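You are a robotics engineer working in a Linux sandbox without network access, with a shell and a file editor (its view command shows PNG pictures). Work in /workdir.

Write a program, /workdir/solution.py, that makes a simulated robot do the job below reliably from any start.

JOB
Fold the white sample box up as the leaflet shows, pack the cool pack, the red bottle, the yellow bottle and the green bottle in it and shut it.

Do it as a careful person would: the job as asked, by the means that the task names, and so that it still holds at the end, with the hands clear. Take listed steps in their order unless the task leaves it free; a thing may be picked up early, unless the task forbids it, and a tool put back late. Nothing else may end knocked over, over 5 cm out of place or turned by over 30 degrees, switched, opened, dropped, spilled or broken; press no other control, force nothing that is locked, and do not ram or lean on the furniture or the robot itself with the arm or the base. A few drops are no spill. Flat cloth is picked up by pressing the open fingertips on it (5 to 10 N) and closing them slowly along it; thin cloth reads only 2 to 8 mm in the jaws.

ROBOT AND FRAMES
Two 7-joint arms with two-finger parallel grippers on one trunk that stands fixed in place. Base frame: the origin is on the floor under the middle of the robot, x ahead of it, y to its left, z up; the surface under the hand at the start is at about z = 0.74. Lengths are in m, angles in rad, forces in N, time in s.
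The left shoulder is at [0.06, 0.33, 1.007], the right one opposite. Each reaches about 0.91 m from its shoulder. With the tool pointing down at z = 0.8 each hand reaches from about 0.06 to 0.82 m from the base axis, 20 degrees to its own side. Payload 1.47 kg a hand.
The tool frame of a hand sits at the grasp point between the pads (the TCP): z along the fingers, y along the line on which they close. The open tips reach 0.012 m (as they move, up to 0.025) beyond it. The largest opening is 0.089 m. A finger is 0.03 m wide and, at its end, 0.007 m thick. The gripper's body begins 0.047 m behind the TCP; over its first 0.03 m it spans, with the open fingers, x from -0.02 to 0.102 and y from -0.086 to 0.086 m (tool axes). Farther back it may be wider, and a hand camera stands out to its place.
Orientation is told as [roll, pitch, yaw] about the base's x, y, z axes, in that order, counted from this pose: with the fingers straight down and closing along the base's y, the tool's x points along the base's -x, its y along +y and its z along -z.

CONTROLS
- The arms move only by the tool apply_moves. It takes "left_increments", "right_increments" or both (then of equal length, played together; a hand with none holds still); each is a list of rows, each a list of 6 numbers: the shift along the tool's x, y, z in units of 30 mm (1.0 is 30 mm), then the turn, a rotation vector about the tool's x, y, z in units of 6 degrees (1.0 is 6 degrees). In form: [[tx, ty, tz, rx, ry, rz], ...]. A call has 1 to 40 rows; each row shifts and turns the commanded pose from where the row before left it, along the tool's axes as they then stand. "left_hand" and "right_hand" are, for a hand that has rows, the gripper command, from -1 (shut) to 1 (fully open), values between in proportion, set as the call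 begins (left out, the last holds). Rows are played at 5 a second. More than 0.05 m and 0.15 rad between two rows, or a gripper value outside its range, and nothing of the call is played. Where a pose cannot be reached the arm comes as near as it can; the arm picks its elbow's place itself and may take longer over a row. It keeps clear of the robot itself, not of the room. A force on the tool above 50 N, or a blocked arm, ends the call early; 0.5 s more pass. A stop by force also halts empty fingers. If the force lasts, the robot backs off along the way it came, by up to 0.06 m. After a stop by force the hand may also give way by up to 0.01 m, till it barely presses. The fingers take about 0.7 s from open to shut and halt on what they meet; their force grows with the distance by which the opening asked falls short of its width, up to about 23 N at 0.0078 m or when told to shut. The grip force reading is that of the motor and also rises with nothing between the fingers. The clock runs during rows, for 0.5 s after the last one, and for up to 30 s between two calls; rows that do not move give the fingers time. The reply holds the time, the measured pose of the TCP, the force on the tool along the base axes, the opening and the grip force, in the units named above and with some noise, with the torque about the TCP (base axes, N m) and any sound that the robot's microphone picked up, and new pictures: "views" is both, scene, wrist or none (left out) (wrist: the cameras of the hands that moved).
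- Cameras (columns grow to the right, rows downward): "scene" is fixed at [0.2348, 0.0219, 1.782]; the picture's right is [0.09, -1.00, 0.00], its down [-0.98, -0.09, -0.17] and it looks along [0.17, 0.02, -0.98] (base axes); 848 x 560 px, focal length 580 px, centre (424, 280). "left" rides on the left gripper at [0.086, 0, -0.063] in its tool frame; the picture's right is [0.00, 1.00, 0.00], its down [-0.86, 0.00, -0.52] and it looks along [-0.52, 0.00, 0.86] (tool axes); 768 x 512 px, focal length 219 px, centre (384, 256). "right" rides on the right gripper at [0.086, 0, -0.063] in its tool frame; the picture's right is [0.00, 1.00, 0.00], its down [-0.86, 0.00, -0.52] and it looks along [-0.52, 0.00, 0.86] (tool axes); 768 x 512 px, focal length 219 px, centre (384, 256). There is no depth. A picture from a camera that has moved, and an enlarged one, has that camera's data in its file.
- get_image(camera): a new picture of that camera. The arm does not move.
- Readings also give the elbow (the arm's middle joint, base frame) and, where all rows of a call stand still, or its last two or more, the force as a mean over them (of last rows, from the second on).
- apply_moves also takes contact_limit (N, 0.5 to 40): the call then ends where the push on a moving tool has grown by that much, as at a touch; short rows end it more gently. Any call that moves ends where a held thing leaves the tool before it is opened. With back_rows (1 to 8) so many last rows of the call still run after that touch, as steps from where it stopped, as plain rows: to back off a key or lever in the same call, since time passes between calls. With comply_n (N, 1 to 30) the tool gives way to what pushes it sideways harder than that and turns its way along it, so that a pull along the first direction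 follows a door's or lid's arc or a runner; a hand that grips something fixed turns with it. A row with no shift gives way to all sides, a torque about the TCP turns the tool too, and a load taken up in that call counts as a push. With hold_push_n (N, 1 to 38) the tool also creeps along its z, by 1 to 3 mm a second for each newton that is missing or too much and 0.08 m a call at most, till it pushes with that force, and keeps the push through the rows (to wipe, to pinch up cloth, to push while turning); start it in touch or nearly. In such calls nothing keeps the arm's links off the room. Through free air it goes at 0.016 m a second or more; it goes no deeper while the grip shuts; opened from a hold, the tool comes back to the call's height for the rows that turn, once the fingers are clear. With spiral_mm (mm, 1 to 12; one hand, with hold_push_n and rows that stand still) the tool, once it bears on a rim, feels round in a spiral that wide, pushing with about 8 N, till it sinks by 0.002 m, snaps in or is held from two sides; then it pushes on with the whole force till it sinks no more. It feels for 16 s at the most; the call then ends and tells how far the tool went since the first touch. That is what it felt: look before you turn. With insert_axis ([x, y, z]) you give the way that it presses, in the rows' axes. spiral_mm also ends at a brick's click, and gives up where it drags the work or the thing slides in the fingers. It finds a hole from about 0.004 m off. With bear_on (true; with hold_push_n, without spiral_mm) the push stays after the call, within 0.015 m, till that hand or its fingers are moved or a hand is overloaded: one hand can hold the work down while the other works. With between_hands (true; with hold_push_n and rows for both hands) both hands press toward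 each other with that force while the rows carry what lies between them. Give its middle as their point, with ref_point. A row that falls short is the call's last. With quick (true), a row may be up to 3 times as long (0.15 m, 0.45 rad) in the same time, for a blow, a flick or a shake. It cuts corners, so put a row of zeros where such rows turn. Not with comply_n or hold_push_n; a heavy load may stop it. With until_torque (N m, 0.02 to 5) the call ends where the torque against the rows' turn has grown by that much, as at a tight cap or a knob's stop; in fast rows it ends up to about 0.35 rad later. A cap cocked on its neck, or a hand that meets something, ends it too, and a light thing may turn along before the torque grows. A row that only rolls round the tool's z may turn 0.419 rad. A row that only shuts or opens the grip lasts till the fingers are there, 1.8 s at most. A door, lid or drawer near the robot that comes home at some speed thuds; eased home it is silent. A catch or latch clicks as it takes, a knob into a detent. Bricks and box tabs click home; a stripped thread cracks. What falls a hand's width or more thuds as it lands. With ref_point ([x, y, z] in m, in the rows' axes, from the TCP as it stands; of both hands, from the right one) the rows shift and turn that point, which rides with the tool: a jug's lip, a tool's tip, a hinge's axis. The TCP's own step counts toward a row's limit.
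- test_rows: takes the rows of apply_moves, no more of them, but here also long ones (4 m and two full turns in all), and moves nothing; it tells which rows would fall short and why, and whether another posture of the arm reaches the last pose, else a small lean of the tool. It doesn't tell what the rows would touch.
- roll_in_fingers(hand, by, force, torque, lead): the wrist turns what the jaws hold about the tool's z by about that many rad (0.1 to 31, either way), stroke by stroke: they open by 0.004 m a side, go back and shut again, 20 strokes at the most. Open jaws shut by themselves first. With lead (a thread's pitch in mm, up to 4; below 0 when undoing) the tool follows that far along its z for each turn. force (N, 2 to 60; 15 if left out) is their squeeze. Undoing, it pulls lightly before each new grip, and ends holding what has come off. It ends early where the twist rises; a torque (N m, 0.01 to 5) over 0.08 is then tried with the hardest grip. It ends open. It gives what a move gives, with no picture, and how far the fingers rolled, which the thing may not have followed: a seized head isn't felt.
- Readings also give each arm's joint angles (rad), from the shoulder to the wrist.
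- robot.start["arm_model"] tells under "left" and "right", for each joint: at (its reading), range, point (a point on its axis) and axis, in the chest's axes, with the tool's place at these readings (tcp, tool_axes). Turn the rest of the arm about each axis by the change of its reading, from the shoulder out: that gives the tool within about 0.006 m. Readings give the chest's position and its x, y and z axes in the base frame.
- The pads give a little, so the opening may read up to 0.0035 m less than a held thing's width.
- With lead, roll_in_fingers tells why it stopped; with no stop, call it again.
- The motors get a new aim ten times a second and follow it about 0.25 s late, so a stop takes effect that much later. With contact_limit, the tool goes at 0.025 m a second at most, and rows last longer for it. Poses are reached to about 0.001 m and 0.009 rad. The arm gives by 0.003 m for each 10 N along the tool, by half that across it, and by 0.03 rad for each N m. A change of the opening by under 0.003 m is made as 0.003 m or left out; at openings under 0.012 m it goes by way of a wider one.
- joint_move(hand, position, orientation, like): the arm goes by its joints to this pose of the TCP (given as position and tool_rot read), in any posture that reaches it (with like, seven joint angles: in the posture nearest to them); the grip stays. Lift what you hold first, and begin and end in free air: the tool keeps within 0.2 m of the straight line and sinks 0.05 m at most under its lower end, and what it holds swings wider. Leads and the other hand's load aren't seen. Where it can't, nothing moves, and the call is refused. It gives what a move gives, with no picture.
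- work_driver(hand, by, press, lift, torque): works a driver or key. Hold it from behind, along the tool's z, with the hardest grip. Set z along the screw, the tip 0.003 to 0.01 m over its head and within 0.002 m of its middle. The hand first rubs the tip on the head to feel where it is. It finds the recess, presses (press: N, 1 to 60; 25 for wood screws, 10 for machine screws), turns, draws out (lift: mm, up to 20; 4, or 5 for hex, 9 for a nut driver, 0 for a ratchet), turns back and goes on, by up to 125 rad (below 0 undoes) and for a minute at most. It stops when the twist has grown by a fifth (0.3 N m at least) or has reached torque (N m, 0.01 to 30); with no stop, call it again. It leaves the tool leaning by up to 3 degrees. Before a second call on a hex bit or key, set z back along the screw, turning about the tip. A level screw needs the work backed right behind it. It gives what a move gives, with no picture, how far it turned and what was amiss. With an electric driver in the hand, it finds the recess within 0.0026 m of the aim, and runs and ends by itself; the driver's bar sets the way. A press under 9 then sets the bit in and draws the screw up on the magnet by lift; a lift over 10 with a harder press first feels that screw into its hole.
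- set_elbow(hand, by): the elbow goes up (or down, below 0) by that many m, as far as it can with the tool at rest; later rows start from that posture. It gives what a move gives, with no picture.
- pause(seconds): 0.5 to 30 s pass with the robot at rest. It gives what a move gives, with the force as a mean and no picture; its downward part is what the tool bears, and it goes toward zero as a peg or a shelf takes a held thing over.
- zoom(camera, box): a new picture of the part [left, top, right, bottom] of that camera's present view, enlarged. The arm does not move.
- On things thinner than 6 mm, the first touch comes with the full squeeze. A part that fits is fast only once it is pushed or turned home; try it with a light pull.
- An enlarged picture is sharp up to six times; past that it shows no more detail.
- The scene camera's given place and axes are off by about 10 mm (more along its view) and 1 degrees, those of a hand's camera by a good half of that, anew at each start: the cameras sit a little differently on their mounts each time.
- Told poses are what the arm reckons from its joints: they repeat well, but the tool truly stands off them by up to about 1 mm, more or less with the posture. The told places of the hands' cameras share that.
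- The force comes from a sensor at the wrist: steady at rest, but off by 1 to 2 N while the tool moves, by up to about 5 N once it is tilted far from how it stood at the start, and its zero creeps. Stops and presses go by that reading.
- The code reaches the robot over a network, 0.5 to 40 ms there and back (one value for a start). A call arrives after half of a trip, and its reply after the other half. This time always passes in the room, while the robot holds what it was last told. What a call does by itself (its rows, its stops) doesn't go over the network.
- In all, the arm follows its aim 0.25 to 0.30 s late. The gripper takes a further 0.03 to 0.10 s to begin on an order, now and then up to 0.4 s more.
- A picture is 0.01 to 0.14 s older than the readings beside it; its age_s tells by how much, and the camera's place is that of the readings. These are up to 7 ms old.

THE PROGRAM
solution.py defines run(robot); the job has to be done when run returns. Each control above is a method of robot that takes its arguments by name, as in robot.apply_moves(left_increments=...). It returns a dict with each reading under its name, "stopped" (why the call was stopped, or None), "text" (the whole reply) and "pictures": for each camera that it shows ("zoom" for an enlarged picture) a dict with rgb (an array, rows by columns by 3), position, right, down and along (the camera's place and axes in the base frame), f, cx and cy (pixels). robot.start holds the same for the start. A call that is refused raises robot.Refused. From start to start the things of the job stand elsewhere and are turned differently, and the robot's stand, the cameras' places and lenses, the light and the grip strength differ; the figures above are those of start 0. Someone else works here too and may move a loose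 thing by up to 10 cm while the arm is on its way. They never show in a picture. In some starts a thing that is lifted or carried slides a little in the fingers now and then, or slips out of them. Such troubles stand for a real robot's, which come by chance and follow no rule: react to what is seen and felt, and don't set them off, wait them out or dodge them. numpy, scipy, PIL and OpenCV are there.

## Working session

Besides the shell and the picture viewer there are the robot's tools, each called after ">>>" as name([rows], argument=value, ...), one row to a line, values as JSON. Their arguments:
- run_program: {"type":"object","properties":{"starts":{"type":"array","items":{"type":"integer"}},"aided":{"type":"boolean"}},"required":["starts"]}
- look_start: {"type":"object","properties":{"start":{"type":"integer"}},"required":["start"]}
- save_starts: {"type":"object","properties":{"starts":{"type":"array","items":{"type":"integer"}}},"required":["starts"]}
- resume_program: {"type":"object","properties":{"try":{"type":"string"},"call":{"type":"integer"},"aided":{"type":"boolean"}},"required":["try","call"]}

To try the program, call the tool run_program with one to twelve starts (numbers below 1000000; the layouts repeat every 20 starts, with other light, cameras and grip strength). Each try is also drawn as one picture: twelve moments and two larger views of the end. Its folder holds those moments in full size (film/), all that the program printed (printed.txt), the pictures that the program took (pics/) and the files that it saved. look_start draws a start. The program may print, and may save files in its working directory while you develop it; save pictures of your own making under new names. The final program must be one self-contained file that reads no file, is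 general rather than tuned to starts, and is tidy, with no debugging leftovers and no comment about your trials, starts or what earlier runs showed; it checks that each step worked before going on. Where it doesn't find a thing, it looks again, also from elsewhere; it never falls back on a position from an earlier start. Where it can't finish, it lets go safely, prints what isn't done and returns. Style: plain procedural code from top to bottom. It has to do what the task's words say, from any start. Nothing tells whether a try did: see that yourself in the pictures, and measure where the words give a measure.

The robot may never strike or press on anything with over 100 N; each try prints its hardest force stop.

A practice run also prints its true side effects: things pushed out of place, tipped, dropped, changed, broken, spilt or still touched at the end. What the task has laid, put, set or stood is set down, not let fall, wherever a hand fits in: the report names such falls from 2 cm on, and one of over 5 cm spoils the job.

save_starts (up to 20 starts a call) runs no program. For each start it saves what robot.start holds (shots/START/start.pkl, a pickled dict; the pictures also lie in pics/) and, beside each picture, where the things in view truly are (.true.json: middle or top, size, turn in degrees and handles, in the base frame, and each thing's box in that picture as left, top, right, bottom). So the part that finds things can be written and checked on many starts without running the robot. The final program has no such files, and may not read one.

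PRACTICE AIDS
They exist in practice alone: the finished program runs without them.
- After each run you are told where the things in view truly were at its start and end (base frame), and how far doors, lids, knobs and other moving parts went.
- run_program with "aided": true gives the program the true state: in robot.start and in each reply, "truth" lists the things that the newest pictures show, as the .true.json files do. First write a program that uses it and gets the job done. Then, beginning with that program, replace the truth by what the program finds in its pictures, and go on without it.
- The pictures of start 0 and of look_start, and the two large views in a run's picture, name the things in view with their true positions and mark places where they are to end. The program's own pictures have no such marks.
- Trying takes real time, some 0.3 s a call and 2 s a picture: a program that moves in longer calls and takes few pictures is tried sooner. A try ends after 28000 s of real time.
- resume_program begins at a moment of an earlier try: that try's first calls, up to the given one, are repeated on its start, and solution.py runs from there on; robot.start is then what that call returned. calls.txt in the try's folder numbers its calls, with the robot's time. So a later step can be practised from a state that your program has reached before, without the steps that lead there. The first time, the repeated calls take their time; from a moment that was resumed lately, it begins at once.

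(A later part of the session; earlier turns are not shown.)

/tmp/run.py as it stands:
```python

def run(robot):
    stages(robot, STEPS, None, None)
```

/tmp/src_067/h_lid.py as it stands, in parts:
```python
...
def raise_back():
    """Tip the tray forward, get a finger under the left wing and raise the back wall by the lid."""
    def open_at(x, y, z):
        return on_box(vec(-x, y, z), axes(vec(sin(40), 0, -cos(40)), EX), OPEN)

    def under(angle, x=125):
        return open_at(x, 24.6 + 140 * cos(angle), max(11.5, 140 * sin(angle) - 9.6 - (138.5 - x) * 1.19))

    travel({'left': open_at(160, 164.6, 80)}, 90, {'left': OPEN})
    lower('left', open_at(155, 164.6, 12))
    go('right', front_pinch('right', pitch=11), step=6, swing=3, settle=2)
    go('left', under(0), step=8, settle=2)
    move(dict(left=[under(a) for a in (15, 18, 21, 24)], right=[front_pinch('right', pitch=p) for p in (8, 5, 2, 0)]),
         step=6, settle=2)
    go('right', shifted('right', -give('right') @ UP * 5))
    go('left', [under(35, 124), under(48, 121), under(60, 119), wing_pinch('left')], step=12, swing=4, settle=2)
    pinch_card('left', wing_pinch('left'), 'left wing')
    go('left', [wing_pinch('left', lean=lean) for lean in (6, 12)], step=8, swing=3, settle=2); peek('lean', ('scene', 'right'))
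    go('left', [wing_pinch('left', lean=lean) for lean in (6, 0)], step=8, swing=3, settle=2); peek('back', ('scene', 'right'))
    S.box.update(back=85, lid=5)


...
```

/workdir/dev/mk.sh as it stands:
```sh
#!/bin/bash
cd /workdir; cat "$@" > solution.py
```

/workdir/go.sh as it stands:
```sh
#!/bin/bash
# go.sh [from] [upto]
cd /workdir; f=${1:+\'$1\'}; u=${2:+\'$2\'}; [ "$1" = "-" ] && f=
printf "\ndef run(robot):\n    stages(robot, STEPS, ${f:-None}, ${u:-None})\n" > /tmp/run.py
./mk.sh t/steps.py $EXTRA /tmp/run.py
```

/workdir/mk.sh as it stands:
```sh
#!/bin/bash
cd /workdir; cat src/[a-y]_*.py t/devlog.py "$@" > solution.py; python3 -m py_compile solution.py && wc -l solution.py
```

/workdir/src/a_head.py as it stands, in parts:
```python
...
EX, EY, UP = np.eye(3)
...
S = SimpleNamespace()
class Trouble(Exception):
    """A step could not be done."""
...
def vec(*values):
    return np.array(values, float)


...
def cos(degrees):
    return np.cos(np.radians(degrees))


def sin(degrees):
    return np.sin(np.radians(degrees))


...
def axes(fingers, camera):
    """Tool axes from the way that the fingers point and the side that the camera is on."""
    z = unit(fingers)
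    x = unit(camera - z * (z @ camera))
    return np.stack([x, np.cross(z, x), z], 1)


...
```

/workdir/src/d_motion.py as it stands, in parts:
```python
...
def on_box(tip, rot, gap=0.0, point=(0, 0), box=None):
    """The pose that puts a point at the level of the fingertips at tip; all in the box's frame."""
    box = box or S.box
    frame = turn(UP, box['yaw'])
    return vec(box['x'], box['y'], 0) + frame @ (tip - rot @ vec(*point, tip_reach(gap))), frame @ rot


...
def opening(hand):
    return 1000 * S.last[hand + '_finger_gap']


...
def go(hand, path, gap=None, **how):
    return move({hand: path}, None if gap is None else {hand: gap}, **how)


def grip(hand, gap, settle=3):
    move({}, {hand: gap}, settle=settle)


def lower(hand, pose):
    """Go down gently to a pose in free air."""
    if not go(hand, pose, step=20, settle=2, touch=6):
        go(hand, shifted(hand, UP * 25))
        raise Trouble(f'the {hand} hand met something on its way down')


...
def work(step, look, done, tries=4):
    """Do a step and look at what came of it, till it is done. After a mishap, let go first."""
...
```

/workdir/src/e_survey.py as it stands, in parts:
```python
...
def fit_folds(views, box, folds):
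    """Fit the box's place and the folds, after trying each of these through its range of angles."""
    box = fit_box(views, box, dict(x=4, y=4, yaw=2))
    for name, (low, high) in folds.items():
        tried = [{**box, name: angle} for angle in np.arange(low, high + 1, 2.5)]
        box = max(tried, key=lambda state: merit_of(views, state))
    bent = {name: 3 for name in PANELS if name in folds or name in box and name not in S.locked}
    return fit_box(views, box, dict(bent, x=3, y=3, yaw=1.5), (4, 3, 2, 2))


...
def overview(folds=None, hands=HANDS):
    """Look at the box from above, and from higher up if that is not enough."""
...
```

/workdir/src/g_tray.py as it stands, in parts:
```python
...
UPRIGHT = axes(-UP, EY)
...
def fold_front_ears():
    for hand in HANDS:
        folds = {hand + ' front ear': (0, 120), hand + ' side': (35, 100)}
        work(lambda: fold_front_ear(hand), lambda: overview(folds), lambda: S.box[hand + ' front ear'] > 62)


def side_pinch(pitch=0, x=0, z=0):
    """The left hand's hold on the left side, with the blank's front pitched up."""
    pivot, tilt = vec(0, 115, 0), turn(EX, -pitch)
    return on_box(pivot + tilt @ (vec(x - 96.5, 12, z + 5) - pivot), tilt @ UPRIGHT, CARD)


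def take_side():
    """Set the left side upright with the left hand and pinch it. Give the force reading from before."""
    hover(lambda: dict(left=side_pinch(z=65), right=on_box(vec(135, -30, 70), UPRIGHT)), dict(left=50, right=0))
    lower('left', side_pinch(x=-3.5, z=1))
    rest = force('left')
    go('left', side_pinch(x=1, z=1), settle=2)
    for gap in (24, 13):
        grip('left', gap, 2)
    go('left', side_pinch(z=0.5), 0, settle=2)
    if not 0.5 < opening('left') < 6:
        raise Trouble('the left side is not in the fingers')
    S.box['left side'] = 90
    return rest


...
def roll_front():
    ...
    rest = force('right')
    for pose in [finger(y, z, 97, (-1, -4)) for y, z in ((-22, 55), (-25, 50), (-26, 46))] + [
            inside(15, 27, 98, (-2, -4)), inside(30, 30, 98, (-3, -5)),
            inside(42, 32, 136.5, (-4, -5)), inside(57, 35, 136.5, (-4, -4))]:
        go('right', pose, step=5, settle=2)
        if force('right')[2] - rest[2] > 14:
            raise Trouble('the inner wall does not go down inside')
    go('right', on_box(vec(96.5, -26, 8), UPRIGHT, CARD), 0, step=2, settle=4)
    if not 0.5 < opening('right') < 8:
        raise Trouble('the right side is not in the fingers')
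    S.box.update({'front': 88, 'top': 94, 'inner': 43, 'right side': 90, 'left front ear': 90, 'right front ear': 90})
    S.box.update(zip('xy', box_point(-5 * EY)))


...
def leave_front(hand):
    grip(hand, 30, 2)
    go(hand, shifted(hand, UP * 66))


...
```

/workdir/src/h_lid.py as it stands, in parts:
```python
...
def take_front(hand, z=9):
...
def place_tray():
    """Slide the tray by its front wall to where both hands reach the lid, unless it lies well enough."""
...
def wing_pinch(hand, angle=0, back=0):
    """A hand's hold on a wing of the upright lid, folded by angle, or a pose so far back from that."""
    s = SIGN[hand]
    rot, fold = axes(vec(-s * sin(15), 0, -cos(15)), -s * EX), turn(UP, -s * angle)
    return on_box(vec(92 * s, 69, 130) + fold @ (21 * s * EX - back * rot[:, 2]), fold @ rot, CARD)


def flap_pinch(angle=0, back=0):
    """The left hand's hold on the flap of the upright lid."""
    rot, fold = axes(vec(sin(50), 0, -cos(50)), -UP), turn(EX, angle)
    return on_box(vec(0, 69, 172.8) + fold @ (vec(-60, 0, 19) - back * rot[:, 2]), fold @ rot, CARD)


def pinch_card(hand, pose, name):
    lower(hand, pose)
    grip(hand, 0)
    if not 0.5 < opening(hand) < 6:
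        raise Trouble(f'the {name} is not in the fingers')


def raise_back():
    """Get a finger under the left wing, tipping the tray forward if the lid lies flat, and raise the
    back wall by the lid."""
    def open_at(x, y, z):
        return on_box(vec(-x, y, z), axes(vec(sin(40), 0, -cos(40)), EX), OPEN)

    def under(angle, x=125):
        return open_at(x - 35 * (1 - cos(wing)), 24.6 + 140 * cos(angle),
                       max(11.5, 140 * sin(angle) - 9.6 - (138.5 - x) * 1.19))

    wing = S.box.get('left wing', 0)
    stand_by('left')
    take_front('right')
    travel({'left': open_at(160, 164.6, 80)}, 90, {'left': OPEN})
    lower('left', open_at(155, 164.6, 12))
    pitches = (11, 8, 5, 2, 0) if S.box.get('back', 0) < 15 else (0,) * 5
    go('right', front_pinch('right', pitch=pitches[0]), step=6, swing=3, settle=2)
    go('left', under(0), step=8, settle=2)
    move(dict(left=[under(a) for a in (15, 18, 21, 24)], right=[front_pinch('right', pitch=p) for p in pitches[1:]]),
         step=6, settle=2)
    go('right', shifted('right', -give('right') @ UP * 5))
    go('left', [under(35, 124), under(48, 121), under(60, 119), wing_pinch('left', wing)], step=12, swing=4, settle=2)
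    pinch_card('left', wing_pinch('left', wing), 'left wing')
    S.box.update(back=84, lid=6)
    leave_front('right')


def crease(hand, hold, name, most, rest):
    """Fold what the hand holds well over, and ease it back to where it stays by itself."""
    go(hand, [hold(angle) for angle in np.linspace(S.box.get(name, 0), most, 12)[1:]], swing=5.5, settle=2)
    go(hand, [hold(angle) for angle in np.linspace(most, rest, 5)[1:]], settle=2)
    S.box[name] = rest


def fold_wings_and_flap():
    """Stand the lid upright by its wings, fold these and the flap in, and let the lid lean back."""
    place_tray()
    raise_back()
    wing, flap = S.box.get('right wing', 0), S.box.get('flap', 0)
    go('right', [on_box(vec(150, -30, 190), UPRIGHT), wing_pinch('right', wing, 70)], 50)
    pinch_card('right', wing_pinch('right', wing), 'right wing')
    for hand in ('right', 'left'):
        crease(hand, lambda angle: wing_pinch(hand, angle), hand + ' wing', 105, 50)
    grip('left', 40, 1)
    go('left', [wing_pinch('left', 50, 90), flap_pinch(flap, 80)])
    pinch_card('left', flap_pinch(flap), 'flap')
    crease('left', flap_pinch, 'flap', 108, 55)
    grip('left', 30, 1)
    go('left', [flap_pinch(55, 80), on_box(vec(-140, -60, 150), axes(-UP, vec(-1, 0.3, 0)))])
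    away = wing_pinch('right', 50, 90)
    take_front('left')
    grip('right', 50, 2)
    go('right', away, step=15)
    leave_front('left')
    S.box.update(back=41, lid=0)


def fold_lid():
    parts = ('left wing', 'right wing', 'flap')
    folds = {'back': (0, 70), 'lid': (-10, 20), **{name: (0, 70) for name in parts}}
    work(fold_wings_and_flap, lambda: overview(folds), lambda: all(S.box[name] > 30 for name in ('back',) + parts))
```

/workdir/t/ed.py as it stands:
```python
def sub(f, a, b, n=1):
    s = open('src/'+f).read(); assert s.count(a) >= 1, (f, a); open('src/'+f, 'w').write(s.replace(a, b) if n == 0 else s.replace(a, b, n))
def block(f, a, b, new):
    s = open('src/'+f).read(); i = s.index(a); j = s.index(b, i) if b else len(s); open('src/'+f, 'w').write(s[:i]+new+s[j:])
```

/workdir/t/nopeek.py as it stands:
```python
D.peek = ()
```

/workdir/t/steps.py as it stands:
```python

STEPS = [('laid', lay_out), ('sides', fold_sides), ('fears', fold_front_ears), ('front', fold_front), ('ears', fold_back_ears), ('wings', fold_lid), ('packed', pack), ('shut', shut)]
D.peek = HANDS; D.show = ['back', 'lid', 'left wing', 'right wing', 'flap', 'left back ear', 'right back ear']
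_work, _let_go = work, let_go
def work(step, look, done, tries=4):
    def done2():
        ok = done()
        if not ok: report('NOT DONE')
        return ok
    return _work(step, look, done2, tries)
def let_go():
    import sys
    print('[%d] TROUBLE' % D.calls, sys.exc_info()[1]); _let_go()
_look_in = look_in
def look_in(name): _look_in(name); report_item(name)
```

View /tmp/m.png

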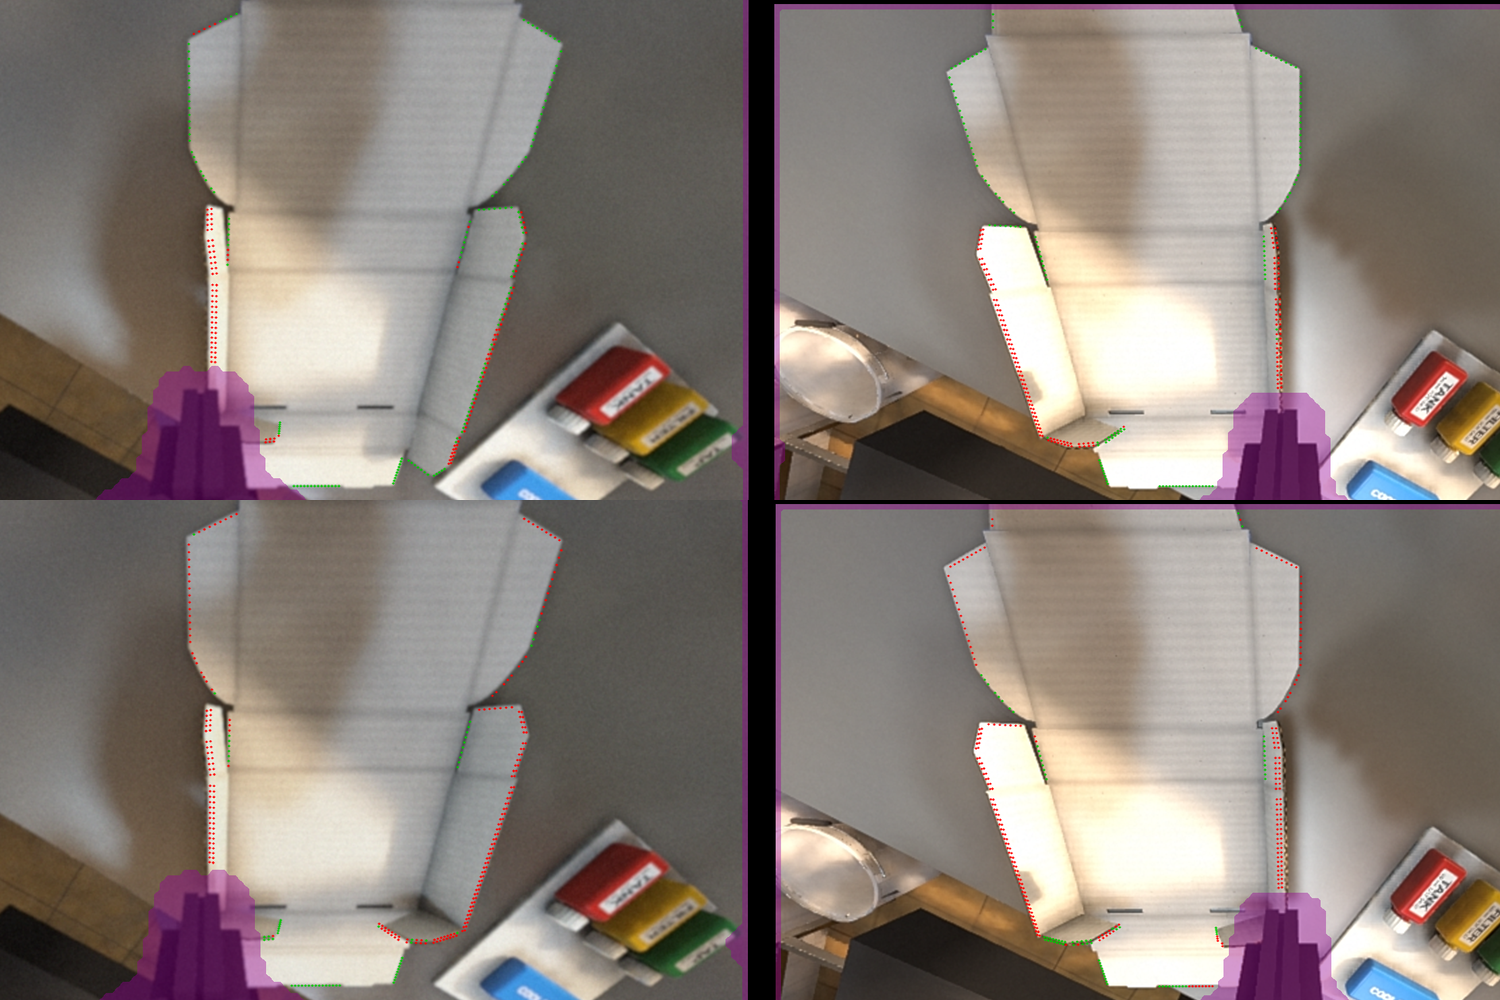

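```bash
cd /workdir; python3 - <<'E'
import sys; sys.path.insert(0,'t')
from ed import *
sub('g_tray.py', "folds = {hand + ' front ear': (0, 120), hand + ' side': (35, 100)}", "folds = {hand + ' side': (35, 100), hand + ' front ear': (0, 120)}")
sub('e_survey.py', """    for name, (low, high) in folds.items():
""", """    for name, (low, high) in list(folds.items()) * min(2, len(folds)):
""")
sub('h_lid.py', """        return open_at(x - 35 * (1 - cos(wing)), 24.6 + 140 * cos(angle),
                       max(11.5, 140 * sin(angle) - 9.6 - (138.5 - x) * 1.19))

    wing = S.box.get('left wing', 0)
""", """        return open_at(x, 24.6 + 140 * cos(angle), max(11.5, 140 * sin(angle) - 9.6 - (138.5 - x) * 1.19))

""")
sub('h_lid.py', "wing_pinch('left', wing)], step=12", "wing_pinch('left')], step=12")
sub('h_lid.py', "pinch_card('left', wing_pinch('left', wing), 'left wing')", "pinch_card('left', wing_pinch('left'), 'left wing')")
block('h_lid.py', "def crease(", None, '''def crease(hand, hold, name, most, rest):
    """Fold what the hand holds well over, and ease it back to where it stays by itself."""
    go(hand, [hold(angle) for angle in np.linspace(S.box.get(name, 0), most, 12)[1:]], swing=5.5, settle=2)
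    go(hand, [hold(angle) for angle in np.linspace(most, rest, 5)[1:]], settle=2)
    check_pinch(hand, name)
    S.box[name] = rest


def fold_wings_and_flap():
    """Stand the lid upright by its wings, fold these and the flap in, and let the lid lean back."""
    place_tray()
    raise_back()
    wing = S.box.get('right wing', 0)
    go('right', [on_box(vec(150, -30, 190), UPRIGHT), wing_pinch('right', wing, 70)], 50)
    pinch_card('right', wing_pinch('right', wing), 'right wing')
    for hand in ('right', 'left'):
        crease(hand, lambda angle: wing_pinch(hand, angle), hand + ' wing', 105, 50)
    grip('left', 40, 1)
    go('left', [wing_pinch('left', 50, 90), flap_pinch(0, 80)])
    pinch_card('left', flap_pinch(), 'flap')
    crease('left', flap_pinch, 'flap', 108, 55)
    grip('left', 30, 1)
    go('left', [flap_pinch(55, 80), on_box(vec(-140, -60, 150), axes(-UP, vec(-1, 0.3, 0)))])
    away = wing_pinch('right', 50, 90)
    take_front('left')
    grip('right', 50, 2)
    go('right', away, step=15)
    leave_front('left')
    S.box.update(back=40, lid=0)


def fold_lid():
    folds = {'back': (0, 70), 'lid': (-10, 20), 'left wing': (0, 70), 'right wing': (0, 70)}
    work(fold_wings_and_flap, lambda: overview(folds),
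         lambda: all(S.box.get(name, 0) > 25 for name in ('back', 'left wing', 'right wing', 'flap')))
''')
sub('h_lid.py', '''def pinch_card(hand, pose, name):
    lower(hand, pose)
    grip(hand, 0)
    if not 0.5 < opening(hand) < 6:
        raise Trouble(f'the {name} is not in the fingers')
''', '''def pinch_card(hand, pose, name):
    lower(hand, pose)
    grip(hand, 0)
    check_pinch(hand, name)
''')
sub('g_tray.py', '''def side_pinch(''', '''def check_pinch(hand, name):
    if not 0.5 < opening(hand) < 7:
        raise Trouble(f'the {name} is not in the fingers')


def side_pinch(''')
sub('g_tray.py', '''    if not 0.5 < opening('left') < 6:
        raise Trouble('the left side is not in the fingers')
''', '''    check_pinch('left', 'left side')
''')
sub('g_tray.py', '''    if not 0.5 < opening('right') < 8:
        raise Trouble('the right side is not in the fingers')
''', '''    check_pinch('right', 'right side')
''')
E
grep -h "roll_front" runs/067_start*/trace.txt runs/068*/trace.txt| grep -o "R[0-9]* tip[^|]*g[0-9.]*" | awk -F'g' '$NF<20{print $NF}' | tr '\n' ' '; echo; grep -h "^[0-9]* crease" runs/068*/trace.txt | cut -c1-200; EXTRA=t/nopeek.py ./go.sh 068_start25:ears; grep "ears" runs/068_start25/log.txt | cut -c1-30
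```

```text
0.0 3.7 0.0 0.0 3.7 0.0 0.0 3.1 3.6 0.0 0.0 0.0 3.1 0.0 3.2 0.0 3.1 0.0 3.2 0.0 3.2 0.0 3.2 0.0 3.2 0.0 3.3 0.0 0.0 3.2 3.1 3.2 
241 crease:1371<fold_wings_and_flap:1384<fold_lid:1402 | R24 tip[ 86.6  48.9 130.3] F[-1.3 -1.2  0.1] g3.1
242 crease:1372<fold_wings_and_flap:1384<fold_lid:1402 | R10 tip[105.8  52.9 130.2] F[ 0.5 -0.7  0.1] g2.9
243 crease:1371<fold_wings_and_flap:1384<fold_lid:1402 | L24 tip[-86.5  49.8 130.2] F[ 1.9 -0.6  0.3] g3.1
244 crease:1372<fold_wings_and_flap:1384<fold_lid:1402 | L10 tip[-106.2   53.2  130.3] F[-0.8 -0.1  0.3] g2.9
249 crease:1371<fold_wings_and_flap:1388<fold_lid:1402 | L24 tip[-60.1  51.1 167. ] F[-3.5 -1.   1.3] g3.1
250 crease:1372<fold_wings_and_flap:1388<fold_lid:1402 | L10 tip[-60.5  53.9 184.2] F[-3.2 -0.8  0.6] g2.9
276 crease:1371<fold_wings_and_flap:1384<fold_lid:1402 | L0 tip[-111.8   70.1  131.2] F[3.3 0.9 1.1] g3.2 | R24 tip[ 84.9  47.7 127.5] F[-3.8 -0.9 -0.7] g3.2
277 crease:1372<fold_wings_and_flap:1384<fold_lid:1402 | R10 tip[105.3  52.9 126.9] F[-2.9  0.1 -0.4] g2.8
278 crease:1371<fold_wings_and_flap:1384<fold_lid:1402 | L24 tip[-87.2  48.3 130.4] F[-4.  -0.8  0.6] g2.8
279 crease:1372<fold_wings_and_flap:1384<fold_lid:1402 | L10 tip[-105.3   53.6  131.5] F[-3.1 -0.1  0.5] g3.2
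284 crease:1371<fold_wings_and_flap:1388<fold_lid:1402 | L24 tip[-59.3  51.1 167.8] F[ 0.6 -0.5  1.8] g3.2
285 crease:1372<fold_wings_and_flap:1388<fold_lid:1402 | L10 tip[-59.2  53.4 184.5] F[ 0.3 -0.2  1.5] g2.8
1947 solution.py
[153] t297 fears box 446 231 -
[255] t498 ears box 429 222 -9
```

>>> resume_program(try="068_start25", call=255, aided=true)

```text
start 25: the program ran to its end; ended at 835 s after 161 calls; force stops 0; side effects: none; picture: runs/069_start25/film.png
truly, at the start (base frame, m): white sample box middle [0.487, 0.222, 0.741], turned 17.0 degrees; cool pack middle [0.451, -0.051, 0.758], turned -177.0 degrees; white sample box inside top [0.487, 0.223, 0.743], turned 17.0 degrees; red bottle middle [0.56, 0.015, 0.763], turned -177.0 degrees; yellow bottle middle [0.564, -0.045, 0.763], turned -177.0 degrees; green bottle middle [0.567, -0.105, 0.763], turned -177.0 degrees; white sample box back wall middle [0.461, 0.309, 0.741], turned to -0.0 degrees (shut 90.0, open 0.0); white sample box front wall middle [0.513, 0.135, 0.741], turned to -0.0 degrees (shut 90.0, open 0.0); white sample box left side middle [0.374, 0.188, 0.741], turned to 0.0 degrees (shut 90.0, open 0.0); white sample box right side middle [0.601, 0.256, 0.741], turned to 0.0 degrees (shut 90.0, open 0.0); white sample box wall top middle [0.521, 0.111, 0.741], turned to -0.0 degrees (shut 90.0, open 0.0); white sample box left back ear middle [0.349, 0.274, 0.741], turned to 0.0 degrees (shut 90.0, open 0.0); white sample box right back ear middle [0.574, 0.342, 0.741], turned to 0.0 degrees (shut 90.0, open 0.0); white sample box inner wall middle [0.528, 0.088, 0.741], turned to 0.0 degrees (shut 90.0, open 0.0); white sample box left front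 ear middle [0.401, 0.099, 0.741], turned to -0.0 degrees (shut 90.0, open 0.0); white sample box right front ear middle [0.627, 0.167, 0.741], turned to -0.0 degrees (shut 90.0, open 0.0)
truly, at the end (base frame, m): white sample box inside top [0.412, 0.225, 0.743], turned -91.0 degrees; white sample box left lid wing middle [0.416, 0.318, 0.769], turned to 87.2 degrees (shut 90.0, open 0.0); white sample box right lid wing middle [0.412, 0.133, 0.769], turned to 87.3 degrees (shut 90.0, open 0.0); white sample box left side middle [0.412, 0.322, 0.763], turned to 88.9 degrees (shut 90.0, open 0.0); white sample box right side middle [0.408, 0.129, 0.763], turned to 89.4 degrees (shut 90.0, open 0.0); white sample box lid middle [0.417, 0.225, 0.785], turned to 92.1 degrees (shut 90.0, open 0.0); white sample box left front ear middle [0.346, 0.297, 0.763], turned to 89.5 degrees (shut 90.0, open 0.0); white sample box wall top middle [0.344, 0.227, 0.785], turned to 87.1 degrees (shut 90.0, open 0.0); white sample box back wall middle [0.48, 0.224, 0.763], turned to 86.9 degrees (shut 90.0, open 0.0); white sample box lid flap middle [0.352, 0.227, 0.769], turned to 87.1 degrees (shut 90.0, open 0.0); white sample box inner wall middle [0.348, 0.227, 0.764], turned to 91.9 degrees (shut 90.0, open 0.0); white sample box front wall middle [0.341, 0.227, 0.763], turned to 89.3 degrees (shut 90.0, open 0.0); white sample board middle [0.51, -0.048, 0.744], turned -177.0 degrees
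truly, parts that move: white sample box back wall turns from 90 (shut) to 0 (open) degrees: -0 at the start, -0.2 to 90.6 on the way, 86.9 at the end; white sample box front wall turns from 90 (shut) to 0 (open) degrees: -0 at the start, -0 to 91.7 on the way, 89.3 at the end; white sample box left side turns from 90 (shut) to 0 (open) degrees: 0 at the start, 0 to 144.5 on the way, 88.9 at the end; white sample box right side turns from 90 (shut) to 0 (open) degrees: 0 at the start, 0 to 138.6 on the way, 89.4 at the end; white sample box wall top turns from 90 (shut) to 0 (open) degrees: -0 at the start, -0 to 97.7 on the way, 87.1 at the end; white sample box left back ear turns from 90 (shut) to 0 (open) degrees: 0 at the start, -21.2 to 172 on the way, 89.3 at the end; white sample box right back ear turns from 90 (shut) to 0 (open) degrees: 0 at the start, -7.6 to 172 on the way, 89.3 at the end; white sample box inner wall turns from 90 (shut) to 0 (open) degrees: 0 at the start, 0 to 109.1 on the way, 91.9 at the end
```

```bash
cd /workdir; cut -c1-260 runs/069_start25/log.txt; EXTRA=t/nopeek.py ./go.sh -
```

```text
[301] t608 wings box 423 224 -92.2 seen 0.69 err [-0.4 -0.2] -0.2 front 90/? top 84/87 inner 95/? back 37/? flap 55/? ls 89/89 lfe 90/90 lbe 89/90 lw 50/50 rs 89/90 rfe 90/90 rbe 90/90 rw 49/51
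[325] cool pack at [-53.8   2.3   3. ] 90 miss 0.19 true [-52.9   2.1  13. ] -180 tilt 0
   [341] STOP stopped in row 3 (right hand): the force on the tool changed by as much as was asked; the 
   [343] STOP stopped in row 5 (right hand): the force on the tool changed by as much as was asked; the 
[348] red bottle at [-6.5  1.7  3. ] -89 miss 0.17 true [-6.5  2.1 18. ] -89 tilt 0
[365] yellow bottle at [28.   1.6  3. ] -89 miss 0.21 true [28.4  2.4 18. ] -90 tilt 0
[382] green bottle at [69.4  1.3  3. ] -91 miss 0.84 true [62.4  2.7 18. ] -91 tilt 0
[382] t762 packed box 424 224 -92.2 seen 0.81 err [-0.3 -0.4] 0.1 front 90/89 top 84/87 inner 95/92 back 37/37 flap 55/? ls 89/89 lfe 90/90 lbe 89/90 lw 50/? rs 89/90 rfe 90/90 rbe 90/90 rw 50/?
   [392] STOP stopped in row 4 (right hand): the held thing left the tool; the commanded pose is now the
   [408] STOP stopped in row 3 (left hand): the held thing left the tool; the commanded pose is now the 
[416] t835 shut box 411 226 -91.1 seen 0.65 err [-0.1  1.2] -0.1 front 90/? top 84/87 inner 95/? back 85/? lid 95/92 flap 87/? ls 89/89 lfe 90/90 lbe 89/89 lw 90/87 rs 89/89 rfe 90/90 rbe 89/89 rw 87/87
1947 solution.py
```

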